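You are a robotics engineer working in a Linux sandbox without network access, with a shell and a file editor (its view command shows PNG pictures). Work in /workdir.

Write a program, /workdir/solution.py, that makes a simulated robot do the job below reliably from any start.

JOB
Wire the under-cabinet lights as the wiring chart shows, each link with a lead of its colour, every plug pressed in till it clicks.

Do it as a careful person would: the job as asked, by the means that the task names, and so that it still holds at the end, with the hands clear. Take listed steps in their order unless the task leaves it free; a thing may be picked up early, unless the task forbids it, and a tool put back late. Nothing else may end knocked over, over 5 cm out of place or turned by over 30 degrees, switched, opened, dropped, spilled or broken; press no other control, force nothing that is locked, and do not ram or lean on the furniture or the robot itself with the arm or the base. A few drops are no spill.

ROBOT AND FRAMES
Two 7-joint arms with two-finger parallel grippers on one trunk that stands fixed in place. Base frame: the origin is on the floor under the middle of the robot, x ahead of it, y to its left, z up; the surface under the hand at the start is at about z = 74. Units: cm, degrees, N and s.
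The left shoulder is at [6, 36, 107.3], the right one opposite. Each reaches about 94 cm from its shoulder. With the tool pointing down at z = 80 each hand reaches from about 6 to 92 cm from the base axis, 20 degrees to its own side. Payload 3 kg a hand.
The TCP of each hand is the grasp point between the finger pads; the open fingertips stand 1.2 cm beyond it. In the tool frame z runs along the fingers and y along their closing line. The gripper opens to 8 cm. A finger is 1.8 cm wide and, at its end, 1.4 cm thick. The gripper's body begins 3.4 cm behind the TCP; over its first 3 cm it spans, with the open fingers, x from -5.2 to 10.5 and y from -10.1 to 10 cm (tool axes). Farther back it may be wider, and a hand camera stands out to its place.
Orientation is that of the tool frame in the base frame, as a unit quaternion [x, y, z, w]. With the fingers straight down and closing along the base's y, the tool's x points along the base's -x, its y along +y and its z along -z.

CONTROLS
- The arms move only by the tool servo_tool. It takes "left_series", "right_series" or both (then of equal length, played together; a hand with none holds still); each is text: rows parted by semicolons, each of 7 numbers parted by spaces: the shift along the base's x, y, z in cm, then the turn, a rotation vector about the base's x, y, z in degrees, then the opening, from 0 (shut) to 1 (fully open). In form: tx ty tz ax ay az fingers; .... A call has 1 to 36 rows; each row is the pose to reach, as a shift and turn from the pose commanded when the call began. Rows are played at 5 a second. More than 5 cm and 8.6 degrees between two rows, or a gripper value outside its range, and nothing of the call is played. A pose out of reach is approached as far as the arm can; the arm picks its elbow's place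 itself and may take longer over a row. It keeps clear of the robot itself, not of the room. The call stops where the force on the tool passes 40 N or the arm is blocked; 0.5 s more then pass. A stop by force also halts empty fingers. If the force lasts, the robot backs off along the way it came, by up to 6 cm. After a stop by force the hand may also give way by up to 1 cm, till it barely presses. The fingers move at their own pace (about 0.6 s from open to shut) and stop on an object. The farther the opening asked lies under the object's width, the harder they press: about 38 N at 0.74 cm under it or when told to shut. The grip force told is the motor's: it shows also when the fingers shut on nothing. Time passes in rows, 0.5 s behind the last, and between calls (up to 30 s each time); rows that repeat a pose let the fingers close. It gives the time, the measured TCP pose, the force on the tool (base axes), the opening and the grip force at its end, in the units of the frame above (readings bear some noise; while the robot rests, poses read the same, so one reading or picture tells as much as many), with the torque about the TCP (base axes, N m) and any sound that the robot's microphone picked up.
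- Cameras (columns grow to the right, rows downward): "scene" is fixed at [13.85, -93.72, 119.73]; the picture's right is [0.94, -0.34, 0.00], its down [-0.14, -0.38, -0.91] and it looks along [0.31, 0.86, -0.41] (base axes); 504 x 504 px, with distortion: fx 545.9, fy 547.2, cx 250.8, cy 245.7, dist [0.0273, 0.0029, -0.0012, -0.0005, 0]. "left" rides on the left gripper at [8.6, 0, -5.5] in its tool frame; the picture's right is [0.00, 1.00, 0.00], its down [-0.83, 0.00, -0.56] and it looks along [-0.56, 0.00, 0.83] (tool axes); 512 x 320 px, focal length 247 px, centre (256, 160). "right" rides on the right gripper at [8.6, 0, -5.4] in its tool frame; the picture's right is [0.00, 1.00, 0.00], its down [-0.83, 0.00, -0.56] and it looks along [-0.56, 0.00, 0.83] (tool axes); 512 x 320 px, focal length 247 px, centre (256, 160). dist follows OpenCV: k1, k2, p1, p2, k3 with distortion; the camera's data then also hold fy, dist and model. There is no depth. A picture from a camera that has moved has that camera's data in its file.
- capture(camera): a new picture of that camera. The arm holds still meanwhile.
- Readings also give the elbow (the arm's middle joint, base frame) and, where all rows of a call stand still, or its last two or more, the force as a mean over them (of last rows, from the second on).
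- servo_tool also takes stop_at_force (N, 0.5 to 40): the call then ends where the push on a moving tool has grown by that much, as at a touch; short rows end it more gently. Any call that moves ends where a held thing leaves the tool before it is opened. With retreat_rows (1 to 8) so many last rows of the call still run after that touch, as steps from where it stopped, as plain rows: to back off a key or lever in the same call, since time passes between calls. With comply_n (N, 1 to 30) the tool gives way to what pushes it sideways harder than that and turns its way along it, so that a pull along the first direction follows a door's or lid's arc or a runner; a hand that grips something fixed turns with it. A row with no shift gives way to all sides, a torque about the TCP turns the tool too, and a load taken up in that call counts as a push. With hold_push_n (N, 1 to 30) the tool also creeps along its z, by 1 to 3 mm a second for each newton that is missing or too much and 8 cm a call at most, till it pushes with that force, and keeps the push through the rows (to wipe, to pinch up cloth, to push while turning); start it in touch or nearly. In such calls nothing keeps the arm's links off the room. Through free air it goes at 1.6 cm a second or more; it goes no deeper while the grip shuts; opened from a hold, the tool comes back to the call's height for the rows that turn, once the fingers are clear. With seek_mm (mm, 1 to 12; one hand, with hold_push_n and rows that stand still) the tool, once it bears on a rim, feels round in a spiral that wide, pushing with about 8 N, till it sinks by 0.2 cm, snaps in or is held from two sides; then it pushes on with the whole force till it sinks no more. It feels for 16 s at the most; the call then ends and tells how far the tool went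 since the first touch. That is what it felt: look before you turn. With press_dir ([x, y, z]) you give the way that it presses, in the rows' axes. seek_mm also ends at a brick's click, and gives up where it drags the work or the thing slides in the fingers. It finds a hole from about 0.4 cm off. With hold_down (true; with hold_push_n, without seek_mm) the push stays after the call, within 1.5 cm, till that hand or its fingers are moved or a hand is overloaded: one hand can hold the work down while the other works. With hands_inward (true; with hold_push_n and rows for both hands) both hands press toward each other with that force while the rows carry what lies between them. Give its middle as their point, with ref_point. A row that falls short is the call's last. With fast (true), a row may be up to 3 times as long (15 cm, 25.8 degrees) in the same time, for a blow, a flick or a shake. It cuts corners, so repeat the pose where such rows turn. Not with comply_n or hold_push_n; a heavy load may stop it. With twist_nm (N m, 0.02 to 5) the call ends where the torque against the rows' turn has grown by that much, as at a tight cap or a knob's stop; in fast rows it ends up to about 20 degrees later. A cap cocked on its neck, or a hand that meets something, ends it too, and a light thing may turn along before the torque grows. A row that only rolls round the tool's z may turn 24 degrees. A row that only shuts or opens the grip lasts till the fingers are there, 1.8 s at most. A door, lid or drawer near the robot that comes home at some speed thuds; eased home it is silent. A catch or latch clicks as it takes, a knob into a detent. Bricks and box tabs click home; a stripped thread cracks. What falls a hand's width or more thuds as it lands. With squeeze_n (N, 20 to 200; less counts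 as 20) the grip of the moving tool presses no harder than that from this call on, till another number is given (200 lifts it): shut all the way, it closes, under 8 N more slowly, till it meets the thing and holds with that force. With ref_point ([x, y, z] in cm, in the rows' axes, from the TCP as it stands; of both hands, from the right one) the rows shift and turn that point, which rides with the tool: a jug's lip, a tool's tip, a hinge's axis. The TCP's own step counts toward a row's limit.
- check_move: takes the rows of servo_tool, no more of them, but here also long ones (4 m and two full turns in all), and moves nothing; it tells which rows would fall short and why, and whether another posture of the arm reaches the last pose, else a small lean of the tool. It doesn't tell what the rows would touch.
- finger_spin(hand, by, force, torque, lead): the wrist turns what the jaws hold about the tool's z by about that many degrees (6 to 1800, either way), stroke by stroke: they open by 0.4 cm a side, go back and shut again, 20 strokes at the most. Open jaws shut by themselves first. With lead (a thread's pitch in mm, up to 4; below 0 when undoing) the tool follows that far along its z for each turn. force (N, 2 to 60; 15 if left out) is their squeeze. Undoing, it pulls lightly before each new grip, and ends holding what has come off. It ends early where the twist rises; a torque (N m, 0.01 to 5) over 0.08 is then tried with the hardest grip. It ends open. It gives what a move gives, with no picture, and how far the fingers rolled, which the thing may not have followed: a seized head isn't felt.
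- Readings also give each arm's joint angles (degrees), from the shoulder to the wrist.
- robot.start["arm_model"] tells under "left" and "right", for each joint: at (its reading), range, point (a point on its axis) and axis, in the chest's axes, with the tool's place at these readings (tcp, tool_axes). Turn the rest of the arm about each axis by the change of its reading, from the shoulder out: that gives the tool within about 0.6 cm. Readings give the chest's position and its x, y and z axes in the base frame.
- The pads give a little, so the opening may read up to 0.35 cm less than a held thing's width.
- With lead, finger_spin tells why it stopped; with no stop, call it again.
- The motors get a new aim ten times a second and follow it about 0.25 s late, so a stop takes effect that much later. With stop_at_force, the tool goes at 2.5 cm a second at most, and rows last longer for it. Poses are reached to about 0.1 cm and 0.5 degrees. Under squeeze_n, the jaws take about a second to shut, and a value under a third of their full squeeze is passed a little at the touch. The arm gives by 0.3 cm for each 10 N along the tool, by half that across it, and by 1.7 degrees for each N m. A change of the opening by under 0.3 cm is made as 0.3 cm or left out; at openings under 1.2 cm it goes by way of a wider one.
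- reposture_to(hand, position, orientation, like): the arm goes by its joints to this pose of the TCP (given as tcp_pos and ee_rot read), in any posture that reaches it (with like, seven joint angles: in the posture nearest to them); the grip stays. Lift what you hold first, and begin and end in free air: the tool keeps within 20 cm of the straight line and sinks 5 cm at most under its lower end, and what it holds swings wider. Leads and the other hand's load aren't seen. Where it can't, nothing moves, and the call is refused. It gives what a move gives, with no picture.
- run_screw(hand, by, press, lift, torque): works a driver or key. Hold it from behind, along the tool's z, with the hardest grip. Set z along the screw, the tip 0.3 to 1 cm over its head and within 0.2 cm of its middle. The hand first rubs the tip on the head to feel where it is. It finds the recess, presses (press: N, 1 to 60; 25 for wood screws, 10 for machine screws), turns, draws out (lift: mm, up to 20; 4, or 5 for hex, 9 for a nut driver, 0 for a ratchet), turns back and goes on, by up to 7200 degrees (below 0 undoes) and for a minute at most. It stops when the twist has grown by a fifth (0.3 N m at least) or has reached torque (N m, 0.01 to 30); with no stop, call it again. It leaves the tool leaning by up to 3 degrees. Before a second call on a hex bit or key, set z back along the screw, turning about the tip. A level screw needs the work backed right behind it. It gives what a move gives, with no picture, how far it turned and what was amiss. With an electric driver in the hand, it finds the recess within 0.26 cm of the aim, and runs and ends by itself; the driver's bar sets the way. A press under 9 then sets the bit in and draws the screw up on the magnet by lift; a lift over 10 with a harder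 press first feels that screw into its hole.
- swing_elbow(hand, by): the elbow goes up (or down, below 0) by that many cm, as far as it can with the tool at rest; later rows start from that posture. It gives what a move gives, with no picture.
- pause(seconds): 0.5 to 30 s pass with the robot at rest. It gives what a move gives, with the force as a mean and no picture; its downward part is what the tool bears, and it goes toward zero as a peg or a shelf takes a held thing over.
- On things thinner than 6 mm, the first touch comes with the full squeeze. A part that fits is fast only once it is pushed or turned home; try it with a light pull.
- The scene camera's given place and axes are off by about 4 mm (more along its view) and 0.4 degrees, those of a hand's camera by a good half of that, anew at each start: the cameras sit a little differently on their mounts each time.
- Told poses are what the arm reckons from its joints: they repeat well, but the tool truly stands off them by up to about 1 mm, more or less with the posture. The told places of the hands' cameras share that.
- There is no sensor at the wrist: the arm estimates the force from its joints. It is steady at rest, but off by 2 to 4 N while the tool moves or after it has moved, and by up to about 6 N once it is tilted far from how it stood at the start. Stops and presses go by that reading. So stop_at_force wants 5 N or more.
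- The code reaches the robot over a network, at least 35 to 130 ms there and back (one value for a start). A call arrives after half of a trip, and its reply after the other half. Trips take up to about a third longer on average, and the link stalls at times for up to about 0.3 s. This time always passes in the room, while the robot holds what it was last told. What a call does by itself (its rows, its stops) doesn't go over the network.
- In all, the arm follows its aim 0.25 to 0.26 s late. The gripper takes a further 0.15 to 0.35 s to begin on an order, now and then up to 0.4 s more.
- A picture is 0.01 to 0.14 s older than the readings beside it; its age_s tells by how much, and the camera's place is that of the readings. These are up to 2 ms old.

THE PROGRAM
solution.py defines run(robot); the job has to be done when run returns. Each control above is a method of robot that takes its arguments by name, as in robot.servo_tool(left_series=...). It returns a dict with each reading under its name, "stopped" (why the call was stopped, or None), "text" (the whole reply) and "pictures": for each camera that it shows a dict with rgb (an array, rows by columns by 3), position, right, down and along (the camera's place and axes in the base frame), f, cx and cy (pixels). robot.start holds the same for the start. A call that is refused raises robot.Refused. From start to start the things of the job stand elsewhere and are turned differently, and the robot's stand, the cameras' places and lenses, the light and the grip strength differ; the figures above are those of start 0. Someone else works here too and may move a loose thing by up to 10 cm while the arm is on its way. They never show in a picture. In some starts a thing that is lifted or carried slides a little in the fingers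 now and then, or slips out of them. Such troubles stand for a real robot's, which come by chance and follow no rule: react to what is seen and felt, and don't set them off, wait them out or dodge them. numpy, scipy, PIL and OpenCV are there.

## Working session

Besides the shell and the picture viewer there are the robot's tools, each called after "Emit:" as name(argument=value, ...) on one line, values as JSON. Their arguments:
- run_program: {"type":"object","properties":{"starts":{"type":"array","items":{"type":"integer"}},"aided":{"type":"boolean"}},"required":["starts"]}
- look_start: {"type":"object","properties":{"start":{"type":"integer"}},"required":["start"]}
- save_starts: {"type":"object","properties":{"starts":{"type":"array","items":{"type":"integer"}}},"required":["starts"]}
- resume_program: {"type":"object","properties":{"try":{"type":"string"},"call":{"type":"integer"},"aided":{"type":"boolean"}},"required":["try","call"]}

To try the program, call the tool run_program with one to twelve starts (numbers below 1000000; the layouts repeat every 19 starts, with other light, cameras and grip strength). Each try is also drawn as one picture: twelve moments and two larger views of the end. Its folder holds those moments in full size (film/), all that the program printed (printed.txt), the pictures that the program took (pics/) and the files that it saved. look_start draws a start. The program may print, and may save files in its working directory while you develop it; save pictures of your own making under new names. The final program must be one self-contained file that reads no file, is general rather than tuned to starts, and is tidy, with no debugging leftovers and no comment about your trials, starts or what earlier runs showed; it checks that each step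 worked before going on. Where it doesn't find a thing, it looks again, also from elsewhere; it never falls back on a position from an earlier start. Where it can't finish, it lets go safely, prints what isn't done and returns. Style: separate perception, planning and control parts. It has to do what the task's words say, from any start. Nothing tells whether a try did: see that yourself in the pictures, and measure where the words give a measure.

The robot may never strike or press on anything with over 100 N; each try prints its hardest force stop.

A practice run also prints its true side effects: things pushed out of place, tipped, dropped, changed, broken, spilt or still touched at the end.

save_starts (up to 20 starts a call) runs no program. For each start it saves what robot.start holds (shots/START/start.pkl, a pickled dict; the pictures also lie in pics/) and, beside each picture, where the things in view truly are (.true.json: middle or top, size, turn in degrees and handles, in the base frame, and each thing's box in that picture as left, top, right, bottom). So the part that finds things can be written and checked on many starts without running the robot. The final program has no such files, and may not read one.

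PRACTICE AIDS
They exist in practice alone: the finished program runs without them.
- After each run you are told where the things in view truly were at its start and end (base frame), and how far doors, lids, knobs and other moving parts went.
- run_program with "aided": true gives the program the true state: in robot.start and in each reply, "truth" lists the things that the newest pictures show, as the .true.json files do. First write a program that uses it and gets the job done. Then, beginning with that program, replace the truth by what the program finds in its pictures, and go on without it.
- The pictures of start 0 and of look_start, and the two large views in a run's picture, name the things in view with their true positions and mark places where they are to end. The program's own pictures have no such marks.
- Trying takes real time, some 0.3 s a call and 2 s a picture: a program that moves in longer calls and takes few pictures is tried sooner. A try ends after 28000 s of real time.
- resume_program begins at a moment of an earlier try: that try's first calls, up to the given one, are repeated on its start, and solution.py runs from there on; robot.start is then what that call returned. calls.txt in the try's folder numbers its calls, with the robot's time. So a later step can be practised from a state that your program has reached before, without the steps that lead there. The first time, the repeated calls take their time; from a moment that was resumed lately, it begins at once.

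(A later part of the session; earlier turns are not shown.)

```bash
cd /workdir && for f in dev/rec.py dev/hook.py dev/resume.py dev/tr.py dev/vv.py dev/load.py dev/st.py dev/land.py tmp/t26.py; do echo "## $f"; cat $f; done; ls runs | tail -40; diff -r dev/old/v015 dev | head -60
```

```text
## dev/rec.py
# ---- development recorder (never part of the final program)
import pickle as _pk, time as _tm
class Rec:
    def __init__(s,robot):
        s._r=robot; s.start=robot.start; s.Refused=robot.Refused; s.log=[]; s.f=open('trace.txt','w'); s.t0=_tm.time(); s.truth=robot.start.get('truth'); s.n=0; s.st={k:v for k,v in robot.start.items() if k not in('pictures','text','arm_model')}
    def note(s,*a): print(*a,file=s.f,flush=True)
    def __getattr__(s,name):
        fn=getattr(s._r,name)
        def call(**kw):
            short={k:(('%d rows'%(v.count(';')+1)) if k.endswith('_series') else (np.round(v,1).tolist() if isinstance(v,list) else v)) for k,v in kw.items()}
            try: o=fn(**kw)
            except s.Refused as e:
                s.note('  REFUSED',name,short,e); raise
            s.n+=1; s.st.update({k:v for k,v in o.items() if k not in('pictures','text','truth')})
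            h=kw.get('hand') or kw.get('camera') or ('left' if 'left_series' in kw else 'right')
            if o.get('truth'): s.truth=o['truth']
            extra=[l for l in o['text'].split('\n') if l.startswith(('heard','the ')) or name=='check_move']
            if name=='check_move': s.note('  %d'%s.n,name,short,o['text'][:300].replace('\n',' | '))
            elif name=='capture': s.note('  %d'%s.n,name,h,'#%d'%len(s.log))
            else: s.note('  %d'%s.n,name,short,'t=%.0f/%.0f'%(o['time_s'],_tm.time()-s.t0),o.get(h+'_tcp_pos'),'w',o.get(h+'_gripper_width'),'F',o.get(h+'_contact_force'),'q',np.round(o.get(h+'_joint angles',[0])).astype(int).tolist(),'STOP '+o['stopped'] if o.get('stopped') else '',*extra)
            if o.get('truth') and name!='check_move':
                R=Rotation.from_quat(s.st[h+'_ee_rot']).as_matrix() if h!='scene' else None
                for t in o['truth']:
                    if R is not None and 'plug' in t['name'] and np.linalg.norm(np.array(t['centre'])-s.st[h+'_tcp_pos'])<5:
                        e=(np.array(t['centre'])-s.st[h+'_tcp_pos'])@R; ti,ya=np.radians([t.get('tilt',0),t.get('yaw',0)+90])
                        a=np.array([np.sin(ti)*np.cos(ya),np.sin(ti)*np.sin(ya),-np.cos(ti)])@R
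                        s.note('    near',t['centre'],'yaw',t.get('yaw'),'tilt',t.get('tilt'),'in tool',e.round(2))
            if name=='capture':
                p=dict(o['pictures'][kw['camera']]); 
                s.log.append((str(s.n),kw['camera'],p,dict(s.st,truth=o.get('truth'))))
            return o
        return call
    def save(s):
        for e in s.log:
            if not isinstance(e[2]['rgb'],bytes): e[2]['rgb']=cv2.imencode('.png',np.asarray(e[2]['rgb']))[1].tobytes()
        _pk.dump(s.log,open('log.pkl','wb'))
## dev/hook.py
_run=run
def run(robot):
    global note,note_truth,dev_view,dev_scene
    np.set_printoptions(precision=2,suppress=True,linewidth=250)
    rec=Rec(robot); note=rec.note
    def note_truth(p):
        T=[t for t in (rec.truth or []) if 'plug' in t['name']]
        if T:
            t=min(T,key=lambda t:np.linalg.norm(p.at(2.4)-t['centre']))
            note('truth',t['name'],t['centre'],'yaw',t.get('yaw'),'tilt',t.get('tilt'),'| err',p.at(2.4)-t['centre'],'mine az %.0f tilt %.0f'%(np.degrees(np.arctan2(p.axis[1],p.axis[0])),np.degrees(np.arccos(-p.axis[2]))))
    def dev_view(rig,h): rig.view(h)
    def dev_scene(rig): rig.call('capture',camera='scene')
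    try: _run(rec)
    except Exception:
        import traceback; note(traceback.format_exc()); print(traceback.format_exc()[-600:])
    finally: rec.save()
## dev/resume.py
def restore(robot,run,seated=()):
    s=_pk.load(open('/workdir/shots/0/start.pkl','rb'))
    for k in s:
        if k not in robot.start and k!='truth': robot.start[k]=s[k]
    w=Wiring(robot); line=[l for l in open(f'/workdir/runs/{run}/trace.txt') if l.startswith('board [')][-1]
    w.board=Board(*map(float,re.search(r'board \[(.*?)\]',line)[1].split()))
    for h in HANDS: w.rig.mounts[h][:]=eval(re.search(h+r"': array\((\[.*?\])",line)[1])
    for col,sock,roll in seated: w.seated[sock]=w.board.seated_plug(col,sock).rolled(roll)
    for h in HANDS:
        if abs(w.rig.pose(h)[1,3])>58: w.parked.add(h)
    return w
## dev/tr.py
import sys,re
# compact trace: python dev/tr.py RUN [from_call] [to_call]
lo=int(sys.argv[2]) if len(sys.argv)>2 else 0; hi=int(sys.argv[3]) if len(sys.argv)>3 else 1e9
n=0; cap=None; prev=''
for l in open(f'/workdir/runs/{sys.argv[1]}/trace.txt'):
    l=l.rstrip(); m=re.match(r'  (\d+) ',l)
    if m: n=int(m.group(1))
    c=re.search(r'capture \w+ #(\d+)',l)
    if c: cap=c.group(1)
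    if lo<=n<=hi:
        if not m:
            if not l.startswith(('inspect','loose')) or 'all' in sys.argv: print(f'[{n} #{cap}]',l[:230])
        elif "stop_at_force': 8" in prev and "4 rows'}" in l: print(f'[{n}] closed w',re.search(r' w (\S+)',l).group(1))
        elif ('STOP' in l and 'seek_mm' not in l) or 'leant' in l or 'pop' in l or 'thud' in l or 'fall short' in l: print(f'[{n}]',re.sub(r'; the commanded.*?one','',l[l.find('STOP') if 'STOP' in l else l.find('}'):])[:170])
    prev=l
## dev/vv.py
exec(open('/workdir/dev/load.py').read())
L=loadlog(sys.argv[1]); idx=[i for i in eval(sys.argv[2]) if i<len(L)]; sc=float(sys.argv[4]) if len(sys.argv)>4 else 1
ims=[]
for i in idx:
    im=L[i][2]['rgb'][:,:,::-1]
    im=np.ascontiguousarray(im if L[i][1]=='scene' else im[::-1,::-1]); im=cv2.resize(im,None,fx=sc,fy=sc,interpolation=cv2.INTER_AREA if sc<1 else cv2.INTER_CUBIC)
    cv2.putText(im,f'#{i} {L[i][1][0]} c{L[i][0]}',(4,im.shape[0]-6),0,0.5,(0,255,255),1); ims.append(im)
cv2.imwrite('/workdir/tmp/v.png',mont(ims,int(sys.argv[3]) if len(sys.argv)>3 else 4)); print(len(L))
## dev/load.py
import sys,glob,pickle,json,numpy as np,cv2,time
np.set_printoptions(precision=2,suppress=True,linewidth=200)
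for f in sorted(glob.glob('/workdir/dev/p[0-9]_*.py')): exec(compile(open(f).read(),f,'exec'))
def oldview(e,mounts):
    tag,h,p,st=e
    T=make_pose(st[h+'_tcp_pos'],Rotation.from_quat(st[h+'_ee_rot']).as_matrix())
    return View(p,h,T,st[h+'_gripper_width'],mounts[h])
def mont(ims, cols):
    h=max(i.shape[0] for i in ims); w=max(i.shape[1] for i in ims)
    M=np.zeros(((len(ims)+cols-1)//cols*h,cols*w,3),np.uint8)
    for k,i in enumerate(ims): M[(k//cols)*h:(k//cols)*h+i.shape[0],(k%cols)*w:(k%cols)*w+i.shape[1]]=i
    return M
def draw(v,plugs=(),board=None,txt='',sc=1,base=None):
    im=np.ascontiguousarray((v.rgb if base is None else base)[:,:,::-1]).copy()
    if sc!=1: im=cv2.resize(im,None,fx=sc,fy=sc,interpolation=cv2.INTER_CUBIC)
    P=lambda X: tuple(int(round(c)) for c in (v.project(X)[0]+.5)*sc-.5)
    if board is not None:
        for n in SOCKETS: cv2.circle(im,P(board.socket(n)),1,(0,255,0),-1)
    for p in plugs:
        cv2.line(im,P(p.at(0)),P(p.at(4.8)),(0,200,0),1); cv2.circle(im,P(p.at(0)),2,(255,0,255),-1)
        cv2.circle(im,P(p.at(1)),1,(0,255,255),-1);cv2.circle(im,P(p.at(3.6)),1,(0,255,255),-1)
    im=np.ascontiguousarray(im[::-1,::-1]); cv2.putText(im,txt,(5,im.shape[0]-8),0,0.5,(0,255,255),1); return im
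def loadlog(run):
    L=pickle.load(open(f'/workdir/runs/{run}/log.pkl','rb'))
    for e in L:
        if isinstance(e[2]['rgb'],bytes): e[2]['rgb']=cv2.imdecode(np.frombuffer(e[2]['rgb'],'u1'),1)
    return L
## dev/st.py
import sys,re,glob,pickle,numpy as np
from scipy.spatial.transform import Rotation
rows=[]
for d in sorted(glob.glob(f'/workdir/runs/{sys.argv[1]}_start*')):
    L=pickle.load(open(d+'/log.pkl','rb')); cur=None; prev=''; teth=False
    for l in open(d+'/trace.txt'):
        if l.startswith('====='): link=l; teth=False
        if l.startswith('free'): teth=True
        m=re.match(r'transfer (\w+) (\S+) slant (\S+) offset (\S+) droll (\S+)',l)
        if m: cur=dict(run=d.split('start')[-1],link=re.findall("'(.*?)'",link),teth=teth,hand=m[1],cost=float(m[2]),slant=int(m[3]),off=float(m[4]),droll=int(m[5]),w=None,tilt=None,res='',n=0,err=''); rows.append(cur)
        if cur is not None:
            c=re.match(r'  (\d+) ',l)
            if c and not cur['n']: cur['n']=int(c[1])
            if l.startswith('truth') and not cur['err']: cur['err']=re.sub(r'.*yaw (\S+) tilt (\S+) \| err (\[.*\]) mine az (\S+) tilt (\S+)\n',r't\2/\5',l)
            if "stop_at_force': 8" in prev and "4 rows'}" in l and cur['w'] is None: cur['w']=float(re.search(r' w (\S+)',l)[1])
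            c=re.search(r'capture (left|right) #(\d+)',l)
            if c and cur['w'] and 1<cur['w'] and cur['tilt'] is None and not cur['res']:
                st=L[int(c[2])][3]; tcp=np.array(st[c[1]+'_tcp_pos'])
                T=[t for t in st['truth'] or [] if 'plug' in t['name'] and np.linalg.norm(t['centre']-tcp)<2.5]
                cur['tilt']=T[0].get('tilt',0) if T else -1
                if T:
                    R=Rotation.from_quat(st[c[1]+'_ee_rot']).as_matrix(); x=np.cross(R[:,1],[0,0,-1.]); e=np.array(T[0]['centre'])-tcp
                    cur['e']='dx %.2f dz %.2f'%(e@x+cur['off'],e[2]+0.7)
            if l.startswith(('seek','rock')): cur['res']+=l[0].upper() if 'True' in l else l[0]
            if l.startswith('SETBACK'): cur['res']+=' '+l[8:40].strip(); cur=None
            elif l.startswith('====='): cur=None
        prev=l
for r in sorted(rows,key=lambda r:(r['teth'],r['slant'])):
    if len(sys.argv)>2 and not eval(sys.argv[2],r): continue
    print('T' if r['teth'] else 'L',r['run'],r['n'],r['link'][1],r['hand'][0],'%.1f'%r['cost'],'sl',r['slant'],r['off'],'dr',r['droll'],r['err'],'w',r['w'],'tilt',r['tilt'],r.get('e',''),r['res'])
## dev/land.py
exec(open('/workdir/dev/load.py').read())
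rows=[]
for d in sorted(glob.glob(f'/workdir/runs/{sys.argv[1]}_start*')):
    T=open(d+'/trace.txt').read().split('=====')[1:]
    for a,b in zip(T,T[1:]):
        la=re.findall("'(.*?)'",a.split('\n')[0]); lb=re.findall("'(.*?)'",b.split('\n')[0])
        m=re.search(r'transfer (\w+) (\S+) slant (\S+) .*grasp z \[(.*?)\] end z \[(.*?)\].*goal y \[(.*?)\]',a)
        if not m or la!=lb or '\nfree' in a or not re.search(r'(seek|rock).*True\n',a) or '\nfree' not in b: continue
        gy=np.array(m[6].split(),float); F=eval(re.search(r'\nfree (.*)',b)[1]); S=np.array(SOCKETS[la[1]])
        F=[f for f in F if f[1][2]<-.2 and np.linalg.norm(f[0]-S)<14 and f[3]>.68] 
        side=np.sign(gy[1]) or 1; beta=np.degrees(np.arctan2(-gy[0],side*gy[1]))
        n=re.search(r'(TURN|transfer \w+ \S+ slant \S+)',b); res=''.join(l[0].upper() if l.endswith('True') else l[0] for l in b.split('\n') if l.startswith(('seek','rock')))
        ez=np.array(m[5].split(),float)
        s='%s %-10s %s %s sl %3s side %2d hand x %5.2f beta %3.0f -> '%(d[-2:],la[1],m[1][0],m[2],m[3],side,ez[0],beta)
        if F:
            f=F[0]; o=f[0]-S; be=np.degrees(np.arctan2(-o[0],side*o[1])); az=np.degrees(np.arctan2(-f[1][0],side*f[1][1]))
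            s+='r %4.1f beta %3.0f az %4.0f tilt %2.0f'%(np.hypot(*o[:2]),be,az,np.degrees(np.arccos(-f[1][2])))
        rows.append((int(m[3]),beta,s+' | '+(n[1][9:] or 'TURN' if n else '')+' '+res))
for r in sorted(rows): print(r[2])
## tmp/t26.py
exec(open('/workdir/dev/load.py').read())
def setup(run):
    line=[l for l in open(f'/workdir/runs/{run}/trace.txt') if l.startswith('board [')][-1]
    b=Board(*map(float,re.search(r'board \[(.*?)\]',line)[1].split()))
    M={h:np.array(eval(re.search(h+r"': array\((\[.*?\])",line)[1])) for h in HANDS}
    return b,M,loadlog(run)
if __name__=='__main__' and len(sys.argv)>1:
  ims=[]
  for arg in sys.argv[1:]:
    run,last,colour=arg.split(':'); last=int(last)
    b,M,L=setup(run); V=[oldview(e,M) for e in L[last-3:last+1]]
    cap=0
    for l in open(f'runs/{run}/trace.txt'):
        c=re.search(r'capture \w+ #(\d+)',l)
        if c: cap=int(c[1])
        if l.startswith('free') and cap==last: F=eval(l[5:]); break
    P=[Plug(colour,b.point(f[0]),unit(f[1]),f[2]) for f in F if f[3]>.75][:2]
    t=time.time(); C=[trace_cord(V,b,p) for p in P]; print(arg,time.time()-t,[c[::4,2]-74 for c in C])
    for v in V:
        im=np.ascontiguousarray(v.rgb[:,:,::-1]).copy()
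        for c,col in zip(C,((0,0,255),(255,0,0))):
            for k,q in enumerate(v.project(c)[0]): cv2.circle(im,tuple(np.round(q).astype(int)),2 if k==12 else 1,col,-1)
        ims.append(cv2.resize(np.ascontiguousarray(im[::-1,::-1]),None,fx=.85,fy=.85,interpolation=cv2.INTER_AREA))
  cv2.imwrite('tmp/v.png',mont(ims,4))
007_start2
007_start3
007_start4
007_start5
007_start6
007_start7
007_start8
007_start9
008_start0
009_start0
010_start19
010_start20
010_start22
010_start23
010_start25
010_start29
011_start30
011_start31
011_start32
011_start33
011_start34
011_start35
011_start36
011_start37
012_start36
013_start36
014_start36
015_start50
015_start51
015_start52
015_start53
015_start54
015_start55
015_start56
015_start57
015_start58
015_start59
015_start60
015_start61
016_start60
Only in dev: base0.py
Only in dev: build.py
Only in dev: hook.py
Only in dev: land.py
Only in dev: load.py
Only in dev: old
diff -r dev/old/v015/p0_model.py dev/p0_model.py
27,28c27,28
<     ("white", "hub 2", "range IN"),
<     ("white", "hub 1", "sink IN"),
---
>     ("white", "range IN", "hub 2"),
>     ("white", "sink IN", "hub 1"),
diff -r dev/old/v015/p2_plan.py dev/p2_plan.py
342c342,344
<         return 10 * (arch @ front - np.sin(np.radians(self.ARCH_BEARING))) ** 2 + 1 - ramp(gaps, 1.5, 4.5)
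---
>         x, y, _ = to_inner(obstacles.board.pose, [seated.centre])[0]
>         outward = (x > 8) * (arch @ obstacles.board.pose[:3, 1] * y > 0)
>         return 10 * (arch @ front - np.sin(np.radians(self.ARCH_BEARING))) ** 2 + 1 - ramp(gaps, 1.5, 4.5) + 5 * outward
364c366
<             return airlift(grasp, [shifted(over, -6.0 * at_socket.board.pose[:3, 0]), over], LOOSE_CARRY_Z, long_way)
---
>             return airlift(grasp, [shifted(over, -(SOCKETS[socket][0] + 2.2) * at_socket.board.pose[:3, 0]), over], LOOSE_CARRY_Z, long_way)
diff -r dev/old/v015/p3_control.py dev/p3_control.py
78,82c78,86
<         """Move through poses, which must succeed."""
<         stopped = self.follow(hand, poses, **options)
<         distance, angle = pose_gap(self.pose(hand), poses[-1])
<         if stopped or distance > 1.0 or angle > 4.0:
<             raise Setback(f"the {hand} hand did not arrive: {stopped or 'it fell short'}")
---
>         """Move through poses, which must succeed. A move that begins under load ends short, and is then completed."""
>         for rest in (poses, poses[-1:]):
>             stopped = self.follow(hand, rest, **options)
>             distance, angle = pose_gap(self.pose(hand), poses[-1])
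>             if not stopped and distance < 0.5 and angle < 3.0:
>                 return
>             if stopped or distance > 3.0:
>                 break
>         raise Setback(f"the {hand} hand did not arrive: {stopped or 'it fell short'}")
Only in dev: rec.py
Only in dev: resume.py
Only in dev: st.py
Only in dev: tr.py
Only in dev: vu.py
Only in dev: vv.py
```

```bash
cd /workdir && ls runs/015_start54 runs/015_start54/film && python dev/tr.py 015_start54 | cut -c1-210 | sed -n 1,140p
```

```text
runs/015_start54:
calls.txt
film
film.png
log.pkl
pics
printed.txt
solution.py
trace.txt

runs/015_start54/film:
00_0s.png
01_56s.png
02_131s.png
03_211s.png
04_331s.png
05_497s.png
06_739s.png
07_914s.png
08_1129s.png
09_1394s.png
10_1718s.png
11_2103s.png
[29 #10] board [60.04 -4.03 74.13  0.01] 25 26 {'left': array([-0.16, -0.06,  0.24,  0.03,  0.05, -0.1 ]), 'right': array([ 0.11, -0.1 , -0.17,  0.  ,  0.03,  0.03])}
[29 #10] ===== ('white', 'hub 2', 'range IN') 0
[33] } right hand would fall short: row 10, 11, 12 (row 10: joint 7 at its end (1 is at the shoulder); short by 0.1 cm and 25.0 degrees; another posture of the arm reaches the
[35] } right hand would fall short: row 10, 11, 12 (row 10: joint 7 at its end (1 is at the shoulder); short by 0.1 cm and 17.0 degrees; another posture of the arm reaches the
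[37] } right hand would fall short: row 10, 11, 12 (row 10: joint 7 at its end (1 is at the shoulder); short by 0.1 cm and 12.0 degrees; another posture of the arm reaches the
[39 #10] transfer right 2.61 slant -58 offset -0.93 droll 0 grasp z [ 0.51 -0.15 -0.85] end z [ 0.55 -0.65 -0.53] 60 goal y [-0.77 -0.64  0.  ]
[41 #11] hover [ 0.18 -0.13  0.  ] [-0.01 -0.03  0.  ] 0.88 0.88 1.0
[41 #11] truth white barrel plug [53.7, -5.1, 74.6] yaw -108.0 tilt 90 | err [-0.21  0.12  0.18] mine az -18 tilt 90
[44] closed w 1.2
[48 #12] seek 0.0 [-0.09  0.08 -2.65] radial -0.12 w 1.2 True True
[51 #12] ===== ('white', 'hub 2', 'range IN') 0
[61 #16] free [([-2.1, -8.0, 1.5], [-0.58, 0.51, -0.63], 54, 0.97), ([-6.1, 10.0, 0.6], [0.98, 0.22, -0.01], 8, 0.88), ([-6.9, 14.4, 0.6], [0.98, 0.2, 0.02], 69, 0.85), ([-6.6, 9.0, 9.3], [0.79, -0.25, 0.56], 1
[61 #16] truth white barrel plug [57.9, -12.1, 75.6] yaw 73.0 tilt 51 | err [ 0.14 -0.    0.05] mine az 139 tilt 51
[64 #16] transfer right 3.03 slant 34 offset 0.93 droll 90 grasp z [-0.05  0.48 -0.88] end z [ 0.56  0.   -0.83] 7 goal y [-1.  0.  0.]
[66 #17] hover [-0.01  0.01  0.01] [-0.  0.  0.] 0.97 0.96 1.0
[66 #17] truth white barrel plug [57.9, -12.1, 75.6] yaw 73.0 tilt 51 | err [0.13 0.   0.06] mine az 139 tilt 51
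[69] closed w 1.22
[72 #18] seek 0.0 [-0.28 -0.05 -2.92] radial 0.28 w 1.22 True True
[75 #18] ===== ('white', 'hub 1', 'sink IN') 0
[77 #18] transfer right 2.61 slant -58 offset -0.93 droll 0 grasp z [ 0.51  0.13 -0.85] end z [ 0.55 -0.65 -0.53] 67 goal y [-0.77 -0.64  0.  ]
[79 #19] hover [ 0.23 -0.13  0.  ] [ 0.01 -0.05  0.  ] 0.86 0.86 1.0
[79 #19] truth white barrel plug [54.0, 5.9, 74.6] yaw -79.0 tilt 90 | err [-0.2   0.02  0.18] mine az 12 tilt 90
[82] closed w 1.2
[86 #20] seek 0.0 [ 0.07  0.15 -2.65] radial -0.06 w 1.2 True True
[89 #20] ===== ('white', 'hub 1', 'sink IN') 0
[99 #24] free [([-1.3, -4.5, 1.5], [-0.56, 0.47, -0.68], -35, 0.97), ([-3.0, -2.5, 10.2], [-0.26, 0.2, -0.94], 27, 0.67), ([-0.1, 5.0, 8.9], [0.27, 0.12, -0.96], -19, 0.55)]
[99 #24] truth white barrel plug [58.7, -8.6, 75.7] yaw 77.0 tilt 47 | err [0.06 0.04 0.04] mine az 140 tilt 47
[102 #24] transfer right 2.39 slant 34 offset 0.93 droll 180 grasp z [-0.02  0.44 -0.9 ] end z [ 0.55 -0.1  -0.83] 19 goal y [-0.17 -0.98  0.  ]
[104 #25] hover [-0.01  0.01  0.  ] [ 0. -0. -0.] 0.96 0.96 1.0
[104 #25] truth white barrel plug [58.7, -8.6, 75.7] yaw 77.0 tilt 47 | err [0.05 0.04 0.05] mine az 140 tilt 47
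[107] closed w 1.22
[110 #26] seek 0.0 [ 0.18  0.   -2.52] radial -0.18 w 1.22 True True
[113 #26] ===== ('white', 'hub 3', 'nook IN') 0
[115 #26] transfer right 2.99 slant -58 offset -0.93 droll 180 grasp z [ 0.52 -0.07 -0.85] end z [ 0.55  0.65 -0.53] 21 goal y [-0.77  0.64  0.  ]
[117 #27] hover [-0.14 -0.    0.  ] [0.01 0.05 0.  ] 0.96 0.96 1.0
[117 #27] truth white barrel plug [56.3, -39.0, 74.6] yaw -95.0 tilt 90 | err [-0.28  0.09  0.18] mine az -5 tilt 90
[120] closed w 1.2
[124 #28] seek 0.0 [-0.09 -0.18 -2.72] radial -0.18 w 1.2 True True
[127 #28] ===== ('white', 'hub 3', 'nook IN') 0
[137 #32] free [([-2.0, -1.0, 1.4], [-0.61, -0.49, -0.63], 25, 0.91), ([1.2, -3.6, 11.5], [-0.51, -0.26, 0.82], 13, 0.51)]
[137 #32] truth white barrel plug [58.0, -5.1, 75.6] yaw 107.0 tilt 51 | err [0.07 0.14 0.03] mine az -141 tilt 51
[141 #32] transfer left 0.86 slant 50 offset 0.93 droll 180 grasp z [ 0.15 -0.29 -0.95] end z [ 0.75  0.13 -0.64] 37 goal y [ 0.17 -0.98  0.  ]
[143 #33] hover [-0.03 -0.05  0.04] [-0.  0.  0.] 0.92 0.97 1.0
[143 #33] truth white barrel plug [58.0, -5.1, 75.6] yaw 107.0 tilt 51 | err [0.04 0.1  0.07] mine az -141 tilt 51
[146] closed w 1.22
[149 #34] seek 0.0 [-0.01 -0.05 -2.68] radial 0.03 w 1.22 True True
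[152 #34] ===== ('red', 'dimmer OUT', 'hub IN') 0
[154 #34] transfer left 3.1 slant 40 offset 0.93 droll 180 grasp z [ 0.75 -0.15 -0.64] end z [-0.22 -0.6  -0.77] 68 goal y [-0.94  0.34  0.  ]
[156 #35] hover [-0.  0.  0.] [0.   0.01 0.  ] -0.0 -0.0 1.0
[156 #35] truth red barrel plug [46.6, 11.7, 74.6] yaw -25.0 tilt 90 | err [-1.01 -4.36  0.18] mine az -11 tilt 90
[156 #35] SETBACK the plug is no longer where it was
[157 #36] ===== ('red', 'dimmer OUT', 'hub IN') 1
[192 #46] free [([-7.4, 10.0, 0.9], [0.89, 0.34, -0.3], 4, 0.94), ([-13.4, 15.7, 0.5], [0.34, 0.94, 0.02], -1, 0.92), ([22.8, 16.1, 5.6], [-0.84, -0.42, 0.34], -21, 0.63)]
[203 #50] free [([-13.3, 15.8, 0.5], [0.36, 0.93, -0.01], -2, 0.99), ([-7.3, 10.0, 0.8], [0.9, 0.34, -0.28], -4, 0.96)]
[206 #50] transfer right 5.03 slant 28 offset 0.93 droll 90 grasp z [ 0.68  0.23 -0.7 ] end z [-0.3   0.36 -0.88] 30 goal y [-0.64  0.77  0.  ]
[208 #51] hover [-0.    0.01  0.01] [ 0.   -0.01 -0.01] 0.97 0.99 1.0
[208 #51] truth red barrel plug [52.7, 6.0, 75.0] yaw 21.0 tilt 74 | err [-0.04 -0.04  0.  ] mine az 20 tilt 73
[211] closed w 1.2
[214 #52] seek 0.0 [-0.08  0.59 -1.49] radial -0.51 w 1.2 True False
[215 #52] rock -0.0 False
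[216 #52] rock 5.0 False
[217 #52] rock 10.0 False
[218 #52] rock 15.0 False
[219 #52] rock -0.0 False
[223] closed w 2.21
[225 #52] SETBACK the right hand did not arrive: it fell short
[226 #53] ===== ('black', 'driver OUT', 'dimmer IN') 0
[244 #57] transfer right 1.96 slant 40 offset 0.93 droll 0 grasp z [ 0.76  0.09 -0.64] end z [ 0.41  0.49 -0.77] 31 goal y [-0.77  0.64  0.  ]
[246 #58] hover [-0.05 -0.02  0.  ] [ 0.   -0.03  0.  ] 0.99 0.99 1.0
[246 #58] truth black barrel plug [47.2, 27.1, 74.6] yaw -84.0 tilt 90 | err [-0.04  0.07  0.18] mine az 5 tilt 90
[249] closed w 1.22
[253 #59] seek 0.0 [-0.04 -0.12 -2.77] radial 0.12 w 1.22 True True
[256 #59] ===== ('black', 'driver OUT', 'dimmer IN') 0
[267 #63] free [([-3.0, 32.4, 1.6], [-0.56, -0.53, -0.64], 17, 0.86)]
[267 #63] truth black barrel plug [57.2, 28.4, 75.6] yaw 110.0 tilt 51 | err [-0.07 -0.02  0.15] mine az -136 tilt 51
[270 #63] transfer left 2.33 slant 42 offset 0.93 droll 165 grasp z [ 0.09 -0.4  -0.91] end z [ 0.33  0.58 -0.74] 27 goal y [ 0.97 -0.26  0.  ]
[272 #64] hover [ 0.01 -0.01  0.02] [ 0.    0.   -0.01] 0.88 0.93 1.0
[272 #64] truth black barrel plug [57.2, 28.4, 75.6] yaw 110.0 tilt 51 | err [-0.05 -0.03  0.17] mine az -136 tilt 50
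[275] closed w 1.22
[278 #65] seek 0.0 [-0.07 -0.18 -2.8 ] radial 0.19 w 1.22 True True
[281 #65] ===== ('red', 'dimmer OUT', 'hub IN') 2
[291 #69] free [([-8.4, 13.2, 0.6], [0.03, 1.0, -0.01], -7, 0.85), ([-6.9, 11.1, 0.7], [0.87, 0.47, 0.16], 22, 0.66)]
[291 #69] LAY OUT [[-8.2, 10.1, 0.6], [-10.9, 7.4, 1.3], [-12.3, 3.7, 1.5], [-11.8, 0.1, 0.6], [-8.6, 1.4, 0.2], [-8.1, 5.3, 0.3]]
[295 #69] transfer right 1.98 slant -90 offset -0.93 droll 0 grasp z [ 0. -0. -1.] end z [ 0. -0. -1.] 86 goal y [1. 0. 0.]
[299] closed w 0.25
[303 #69] ===== ('blue', 'corner IN', 'range OUT') 0
[321 #73] transfer right 3.12 slant -65 offset -0.93 droll 180 grasp z [ 0.42 -0.05 -0.91] end z [ 0.69  0.58 -0.42] 18 goal y [-0.64  0.77  0.  ]
[323 #74] hover [-0.21 -0.04  0.  ] [0.   0.02 0.  ] 0.9 0.9 1.0
[323 #74] truth white barrel plug [63.9, -19.2, 79.2] yaw 100.0 tilt 1 | err [-20.03   0.06  -4.42] mine az -6 tilt 90
[326] closed w 1.2
[330 #75] seek 0.0 [-0.13 -0.18 -2.71] radial -0.21 w 1.2 True True
[333 #75] ===== ('blue', 'corner IN', 'range OUT') 0
[343 #79] free [([-1.5, -23.4, 1.4], [-0.63, -0.42, -0.66], 21, 0.79)]
[343 #79] truth white barrel plug [63.9, -19.2, 79.2] yaw 100.0 tilt 1 | err [-5.32 -8.17 -3.64] mine az -146 tilt 49
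[346 #79] transfer right 1.73 slant 50 offset 0.93 droll 180 grasp z [ 0.14 -0.23 -0.96] end z [ 0.26  0.72 -0.64] 22 goal y [ 0.94 -0.34  0.  ]
[348 #80] hover [ 0.02 -0.    0.01] [ 0.  0. -0.] 0.78 0.76 1.0
[348 #80] truth white barrel plug [63.9, -19.2, 79.2] yaw 100.0 tilt 1 | err [-5.3  -8.17 -3.63] mine az -146 tilt 49
[351] closed w 1.24
[354 #81] seek 0.0 [ 0.08 -0.07 -2.76] radial 0.04 w 1.22 True True
[357 #81] ===== ('red', 'dimmer OUT', 'hub IN') 3
[367 #85] free [([-9.2, 7.0, 0.4], [0.69, 0.73, -0.02], -2, 0.95), ([-12.8, 7.1, 0.6], [0.98, 0.21, 0.02], 15, 0.87)]
[367 #85] LAY OUT [[-10.9, 5.3, 0.6], [-13.3, 2.1, 0.5], [-15.6, -1.1, 0.2], [-19.1, -2.7, 0.2], [-21.0, 0.2, 1.0], [-19.2, 3.7, 1.1]]
[370 #85] transfer right 1.59 slant 90 offset 0.93 droll 180 grasp z [-0.  0. -1.] end z [ 0.  0. -1.] 80 goal y [-1. -0.  0.]
[374] closed w 0.21
[379 #85] ===== ('red', 'dimmer OUT', 'hub IN') 4
[412 #95] free [([-9.0, -9.2, 0.5], [0.98, -0.2, -0.01], 13, 0.98), ([-8.0, -2.0, 0.8], [0.88, -0.43, 0.18], 5, 0.93), ([22.6, 16.2, 5.7], [-0.9, 0.04, 0.44], -13, 0.61)]
[423 #99] free [([-8.9, -9.3, 0.4], [0.98, -0.2, -0.0], 5, 0.98), ([-8.0, -2.0, 0.7], [0.89, -0.42, 0.18], 3, 0.98)]
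[434 #103] free [([-8.8, -9.3, 0.4], [0.98, -0.21, 0.0], 1, 0.97), ([-7.9, -2.0, 0.6], [0.89, -0.42, 0.18], 1, 0.95)]
[434 #103] LAY OUT [[-11.3, -8.8, 0.4], [-15.2, -7.7, 0.5], [-18.9, -6.3, 0.4], [-21.2, -3.3, 0.2], [-19.0, -0.4, 0.2], [-15.0, 0.0, 0.2]]
[438 #103] transfer left 2.08 slant 90 offset 0.93 droll 180 grasp z [ 0.  0. -1.] end z [ 0.  0. -1.] 59 goal y [-1. -0.  0.]
[442] closed w 0.21
[447 #103] ===== ('red', 'dimmer OUT', 'hub IN') 5
[481 #113] free [([-11.4, 2.9, 0.6], [1.0, 0.01, -0.02], 11, 0.95), ([-7.0, -8.4, 0.5], [1.0, -0.01, -0.01], 2, 0.94), ([21.7, 15.9, 6.0], [-0.89, 0.01, 0.46], -11, 0.67)]
[492 #117] free [([-11.4, 2.8, 0.6], [1.0, 0.03, -0.01], 10, 0.99), ([-6.9, -8.4, 0.5], [1.0, -0.01, -0.01], 5, 0.97)]
[503 #121] free [([-11.3, 2.9, 0.5], [1.0, 0.03, -0.01], 7, 0.98), ([-6.9, -8.4, 0.5], [1.0, -0.01, 0.01], 4, 0.98)]
[503 #121] LAY OUT [[-9.4, -8.4, 0.5], [-13.4, -8.3, 0.7], [-17.4, -8.2, 1.2], [-20.5, -6.1, 1.8], [-20.5, -2.3, 2.0], [-18.0, 0.8, 1.7]]
[507 #121] transfer left 1.86 slant -90 offset -0.93 droll 0 grasp z [-0.  0. -1.] end z [-0.  0. -1.] 76 goal y [-0.94 -0.34  0.  ]
[511] closed w 0.27
[516 #121] ===== ('red', 'dimmer OUT', 'hub IN') 6
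[550 #131] free [([-7.7, -14.5, 0.5], [1.0, 0.03, 0.0], 11, 0.99), ([-10.6, -6.0, 0.5], [0.96, -0.27, -0.01], 4, 0.96), ([22.1, 15.9, 5.8], [-0.88, 0.04, 0.47], -11, 0.63)]
[561 #135] free [([-10.6, -6.0, 0.5], [0.97, -0.26, -0.02], 12, 0.98), ([-7.7, -14.5, 0.5], [1.0, 0.04, -0.01], 0, 0.96)]
[564 #135] transfer right 9.05 slant -75 offset -0.93 droll 0 grasp z [ 0.25  0.01 -0.97] end z [ 0.91 -0.33 -0.26] 9 goal y [-0.34 -0.94  0.  ]
[566 #136] hover [-0.08 -0.    0.17] [ 0.   -0.    0.01] 0.97 0.99 1.0
[566 #136] truth red barrel plug [52.4, -18.6, 74.6] yaw 92.0 tilt 90 | err [-0.19  0.05  0.18] mine az 2 tilt 90
[569] closed w 1.2
[573 #137] seek 0.0 [-0.17  0.17 -2.74] radial -0.2 w 1.2 True True
[576 #137] ===== ('red', 'dimmer OUT', 'hub IN') 0
[587 #141] free [([-2.5, 7.8, 1.0], [-0.63, 0.74, -0.22], 44, 0.99)]
[587 #141] truth red barrel plug [57.6, 3.8, 75.2] yaw -128.0 tilt 79 | err [ 0.01 -0.09 -0.03] mine az 130 tilt 77
[587 #141] TURN [-0.73 -0.68  0.  ]
[590 #141] transfer left 7.39 slant 34 offset 0.93 droll 90 grasp z [ 0.41  0.38 -0.83] end z [ 0.53  0.17 -0.83] 7 goal y [-0.95 -0.31  0.  ]
[594] closed w 1.6
[598 #141] ===== ('red', 'dimmer OUT', 'hub IN') 1
[608 #145] free [([-4.3, 9.1, 0.9], [-0.58, 0.82, -0.03], 48, 0.99)]
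[608 #145] truth red barrel plug [55.8, 5.1, 74.9] yaw -144.0 tilt 90 | err [ 0.01 -0.1   0.09] mine az 125 tilt 88
[608 #145] TURN [-0.87 -0.48  0.  ]
[611 #145] transfer left 7.81 slant 42 offset 0.93 droll 90 grasp z [ 0.59  0.32 -0.74] end z [ 0.39  0.54 -0.74] 8 goal y [-0.59 -0.81  0.  ]
[615] closed w 1.24
[619 #145] ===== ('red', 'dimmer OUT', 'hub IN') 2
[629 #149] free [([-4.1, 9.4, 0.7], [-0.61, 0.79, -0.04], -33, 0.99)]
```

View /workdir/start0/pics/000_scene.png

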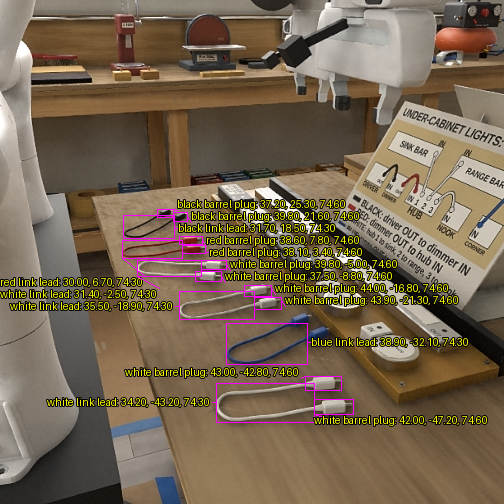

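```bash
cd /workdir && python dev/vv.py 015_start54 "[8,10,21,22,30,31,35,40,47,48,49,50,52,66,67,68]" 4 0.8 && python dev/tr.py 015_start54 | cut -c1-200 | sed -n 141,200p; grep -n "^loose" runs/015_start54/trace.txt | head -8 | cut -c1-600
```

```text
243
[629 #149] truth red barrel plug [56.0, 5.4, 74.9] yaw -142.0 tilt 90 | err [-0.03 -0.12 -0.01] mine az 128 tilt 88
[629 #149] TURN [-0.88 -0.47  0.  ]
[632 #149] transfer left 7.68 slant 42 offset 0.93 droll 90 grasp z [ 0.59  0.31 -0.74] end z [ 0.4   0.53 -0.74] 8 goal y [-0.6 -0.8  0. ]
[636] closed w 1.6
[640 #149] ===== ('red', 'dimmer OUT', 'hub IN') 3
[650 #153] free [([-4.2, 9.5, 0.8], [-0.6, 0.8, -0.02], -33, 0.99)]
[650 #153] truth red barrel plug [55.9, 5.5, 74.9] yaw -143.0 tilt 90 | err [ 0.03 -0.07  0.01] mine az 127 tilt 89
[650 #153] TURN [-0.89 -0.45  0.  ]
[653 #153] transfer left 7.81 slant 42 offset 0.93 droll 90 grasp z [ 0.6   0.3  -0.74] end z [ 0.41  0.53 -0.74] 10 goal y [-0.62 -0.79  0.  ]
[657] closed w 1.62
[661 #153] ===== ('red', 'dimmer OUT', 'hub IN') 4
[671 #157] free [([-4.2, 9.6, 0.8], [-0.6, 0.8, -0.0], -33, 0.99)]
[671 #157] truth red barrel plug [55.9, 5.6, 74.9] yaw -143.0 tilt 90 | err [-0.03 -0.12 -0.01] mine az 127 tilt 90
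[671 #157] TURN [-0.89 -0.45  0.  ]
[674 #157] transfer left 7.28 slant 42 offset 0.93 droll 90 grasp z [ 0.6   0.3  -0.74] end z [ 0.41  0.53 -0.74] 11 goal y [-0.62 -0.79  0.  ]
[678] closed w 1.57
[682 #157] ===== ('red', 'dimmer OUT', 'hub IN') 5
[692 #161] free [([-4.3, 9.7, 0.7], [-0.58, 0.81, -0.04], -33, 0.99)]
[692 #161] truth red barrel plug [55.8, 5.7, 74.9] yaw -144.0 tilt 90 | err [ 0.01 -0.13 -0.03] mine az 125 tilt 88
[692 #161] TURN [-0.9  -0.44  0.  ]
[695 #161] transfer left 7.33 slant 42 offset 0.93 droll 90 grasp z [ 0.6   0.29 -0.74] end z [ 0.42  0.52 -0.74] 10 goal y [-0.63 -0.78  0.  ]
[699] closed w 1.24
[703 #161] ===== ('red', 'dimmer OUT', 'hub IN') 6
[713 #165] free [([-4.4, 9.7, 0.8], [-0.57, 0.82, -0.0], -32, 0.99)]
[713 #165] truth red barrel plug [55.7, 5.7, 74.9] yaw -145.0 tilt 90 | err [ 0.04 -0.1  -0.  ] mine az 125 tilt 90
[713 #165] TURN [-0.9  -0.44  0.  ]
[716 #165] transfer left 8.37 slant 34 offset 0.55 droll 45 grasp z [ 0.18  0.53 -0.83] end z [ 0.48  0.29 -0.83] 12 goal y [-0.97  0.24  0.  ]
[720] closed w 1.22
[724 #165] ===== ('red', 'dimmer OUT', 'hub IN') 7
[725] STOP stopped (left hand): the force on the tool passed its limit at 46 N (the readings are from after the stop)
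[726] STOP stopped (left hand): the force on the tool passed its limit at 50 N (the readings are from after the stop) heard: pop, thud, thud
[726 #165] SETBACK the left arm did not reach its new posture
[745 #172] ===== ('red', 'dimmer OUT', 'hub IN') 8
[779 #182] free [([-16.8, 3.1, 0.6], [-0.91, 0.41, 0.02], -6, 0.97), ([-12.7, 11.1, 0.8], [-0.88, -0.47, -0.04], 23, 0.97), ([22.8, 16.3, 5.6], [-0.9, -0.01, 0.44], -14, 0.6)]
[790 #186] free [([-16.8, 3.0, 0.5], [-0.91, 0.42, -0.01], 0, 0.99), ([-12.6, 11.2, 0.7], [-0.88, -0.47, -0.05], 31, 0.93)]
[794 #186] transfer left 8.85 slant -75 offset -0.93 droll 180 grasp z [-0.23  0.1  -0.97] end z [ 0.91  0.33 -0.26] 8 goal y [-0.34  0.94  0.  ]
[796 #187] hover [-0.05 -0.02  0.15] [0.01 0.01 0.01] 0.99 0.99 1.0
[796 #187] truth red barrel plug [43.2, -1.0, 74.6] yaw 64.0 tilt 90 | err [ 0.08 -0.08  0.18] mine az 154 tilt 90
[799] closed w 1.2
[802 #188] seek 0.0 [-0.35 -0.21 -2.7 ] radial -0.41 w 1.2 True True
[805 #188] ===== ('red', 'dimmer OUT', 'hub IN') 0
[815 #192] free [([-1.5, 18.8, 0.5], [0.28, -0.96, 0.01], -2, 0.97)]
[815 #192] truth red barrel plug [58.5, 14.8, 74.6] yaw 94.0 tilt 90 | err [-0.04  0.1   0.01] mine az -74 tilt 91
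[815 #192] TURN [-0.72  0.69  0.  ]
[818 #192] transfer left 5.45 slant 34 offset 0.93 droll 0 grasp z [ 0.39  0.4  -0.83] end z [ 0.18  0.53 -0.83] 10 goal y [-0.95  0.33  0.  ]
[822] closed w 1.6
[826 #192] ===== ('red', 'dimmer OUT', 'hub IN') 1
[836 #196] free [([-1.5, 18.8, 0.5], [0.28, -0.96, 0.02], -2, 0.97)]
[836 #196] truth red barrel plug [58.5, 14.8, 74.6] yaw 84.0 tilt 90 | err [-0.03  0.1   0.01] mine az -74 tilt 91
[836 #196] TURN [-0.72  0.69  0.  ]
[840 #196] transfer right 5.8 slant 34 offset 0.93 droll 0 grasp z [ 0.39  0.4  -0.83] end z [ 0.18  0.53 -0.83] 9 goal y [-0.95  0.33  0.  ]
[844] closed w 1.24
[848 #196] ===== ('red', 'dimmer OUT', 'hub IN') 2
[859 #200] free [([-1.6, 18.8, 0.5], [0.29, -0.96, -0.0], -3, 0.99)]
[859 #200] truth red barrel plug [58.5, 14.8, 74.6] yaw 41.0 tilt 90 | err [-0.05  0.09  0.06] mine az -73 tilt 90
[859 #200] TURN [-0.72  0.69  0.  ]
[863 #200] transfer right 5.6 slant 34 offset 0.93 droll 0 grasp z [ 0.39  0.4  -0.83] end z [ 0.18  0.53 -0.83] 8 goal y [-0.95  0.33  0.  ]
[867] closed w 1.24
[871 #200] ===== ('red', 'dimmer OUT', 'hub IN') 3
[881 #204] free [([-1.5, 18.9, 0.5], [0.31, -0.95, -0.01], 0, 0.97)]
31:loose [('red', [46.6, 11.7], 0.99), ('red', [45.7, 7.3], 0.99), ('white', [56.1, -43.3], 0.98), ('white', [56.3, -38.9], 0.98), ('white', [55.0, -0.6], 0.94), ('black', [47.4, 27.2], 0.91), ('white', [53.4, -4.9], 0.91), ('black', [47.8, 22.8], 0.89), ('white', [53.1, 10.5], 0.88), ('white', [53.7, 6.1], 0.88), ('blue', [44.2, -19.2], 0.85), ('blue', [43.6, -23.7], 0.84)]
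70:loose [('red', [46.6, 11.7], 0.99), ('red', [45.7, 7.3], 0.99), ('white', [56.1, -43.3], 0.98), ('white', [56.3, -38.9], 0.98), ('black', [47.4, 27.2], 0.91), ('black', [47.8, 22.8], 0.89), ('white', [53.1, 10.5], 0.88), ('white', [53.7, 6.1], 0.88), ('blue', [44.2, -19.2], 0.85), ('blue', [43.6, -23.7], 0.84), ('white', [58.0, -11.9], 0.78)]
121:loose [('red', [46.6, 11.7], 0.99), ('red', [45.7, 7.3], 0.99), ('white', [56.1, -43.3], 0.98), ('white', [56.3, -38.9], 0.98), ('black', [47.4, 27.2], 0.91), ('black', [47.8, 22.8], 0.89), ('red', [53.0, 6.2], 0.88), ('blue', [44.2, -19.2], 0.85), ('blue', [43.6, -23.7], 0.84), ('white', [58.7, -8.4], 0.77)]
172:loose [('red', [46.6, 11.7], 0.99), ('red', [45.7, 7.3], 0.99), ('black', [47.4, 27.2], 0.91), ('black', [47.8, 22.8], 0.89), ('red', [53.0, 6.2], 0.88), ('blue', [44.2, -19.2], 0.85), ('blue', [43.6, -23.7], 0.84), ('white', [58.0, -5.0], 0.68)]
221:loose [('red', [46.7, 11.8], 0.99), ('black', [47.8, 22.7], 0.94), ('black', [47.4, 27.2], 0.91), ('red', [52.9, 6.1], 0.87), ('blue', [44.2, -19.1], 0.86), ('blue', [43.6, -23.6], 0.84)]
253:loose [('red', [46.6, 11.6], 0.99), ('black', [47.4, 27.2], 0.91), ('black', [47.5, 22.7], 0.87), ('blue', [44.2, -19.1], 0.86), ('red', [53.2, 6.1], 0.86), ('blue', [43.6, -23.6], 0.84)]
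303:loose [('black', [47.7, 22.7], 0.94), ('black', [47.3, 27.2], 0.91), ('red', [53.9, 7.5], 0.87), ('red', [51.7, 9.5], 0.87), ('blue', [44.2, -19.1], 0.86), ('blue', [43.6, -23.6], 0.86)]
336:loose [('red', [53.9, 7.5], 0.87), ('red', [51.7, 9.5], 0.87), ('blue', [44.2, -19.1], 0.86), ('blue', [43.6, -23.6], 0.86)]
```

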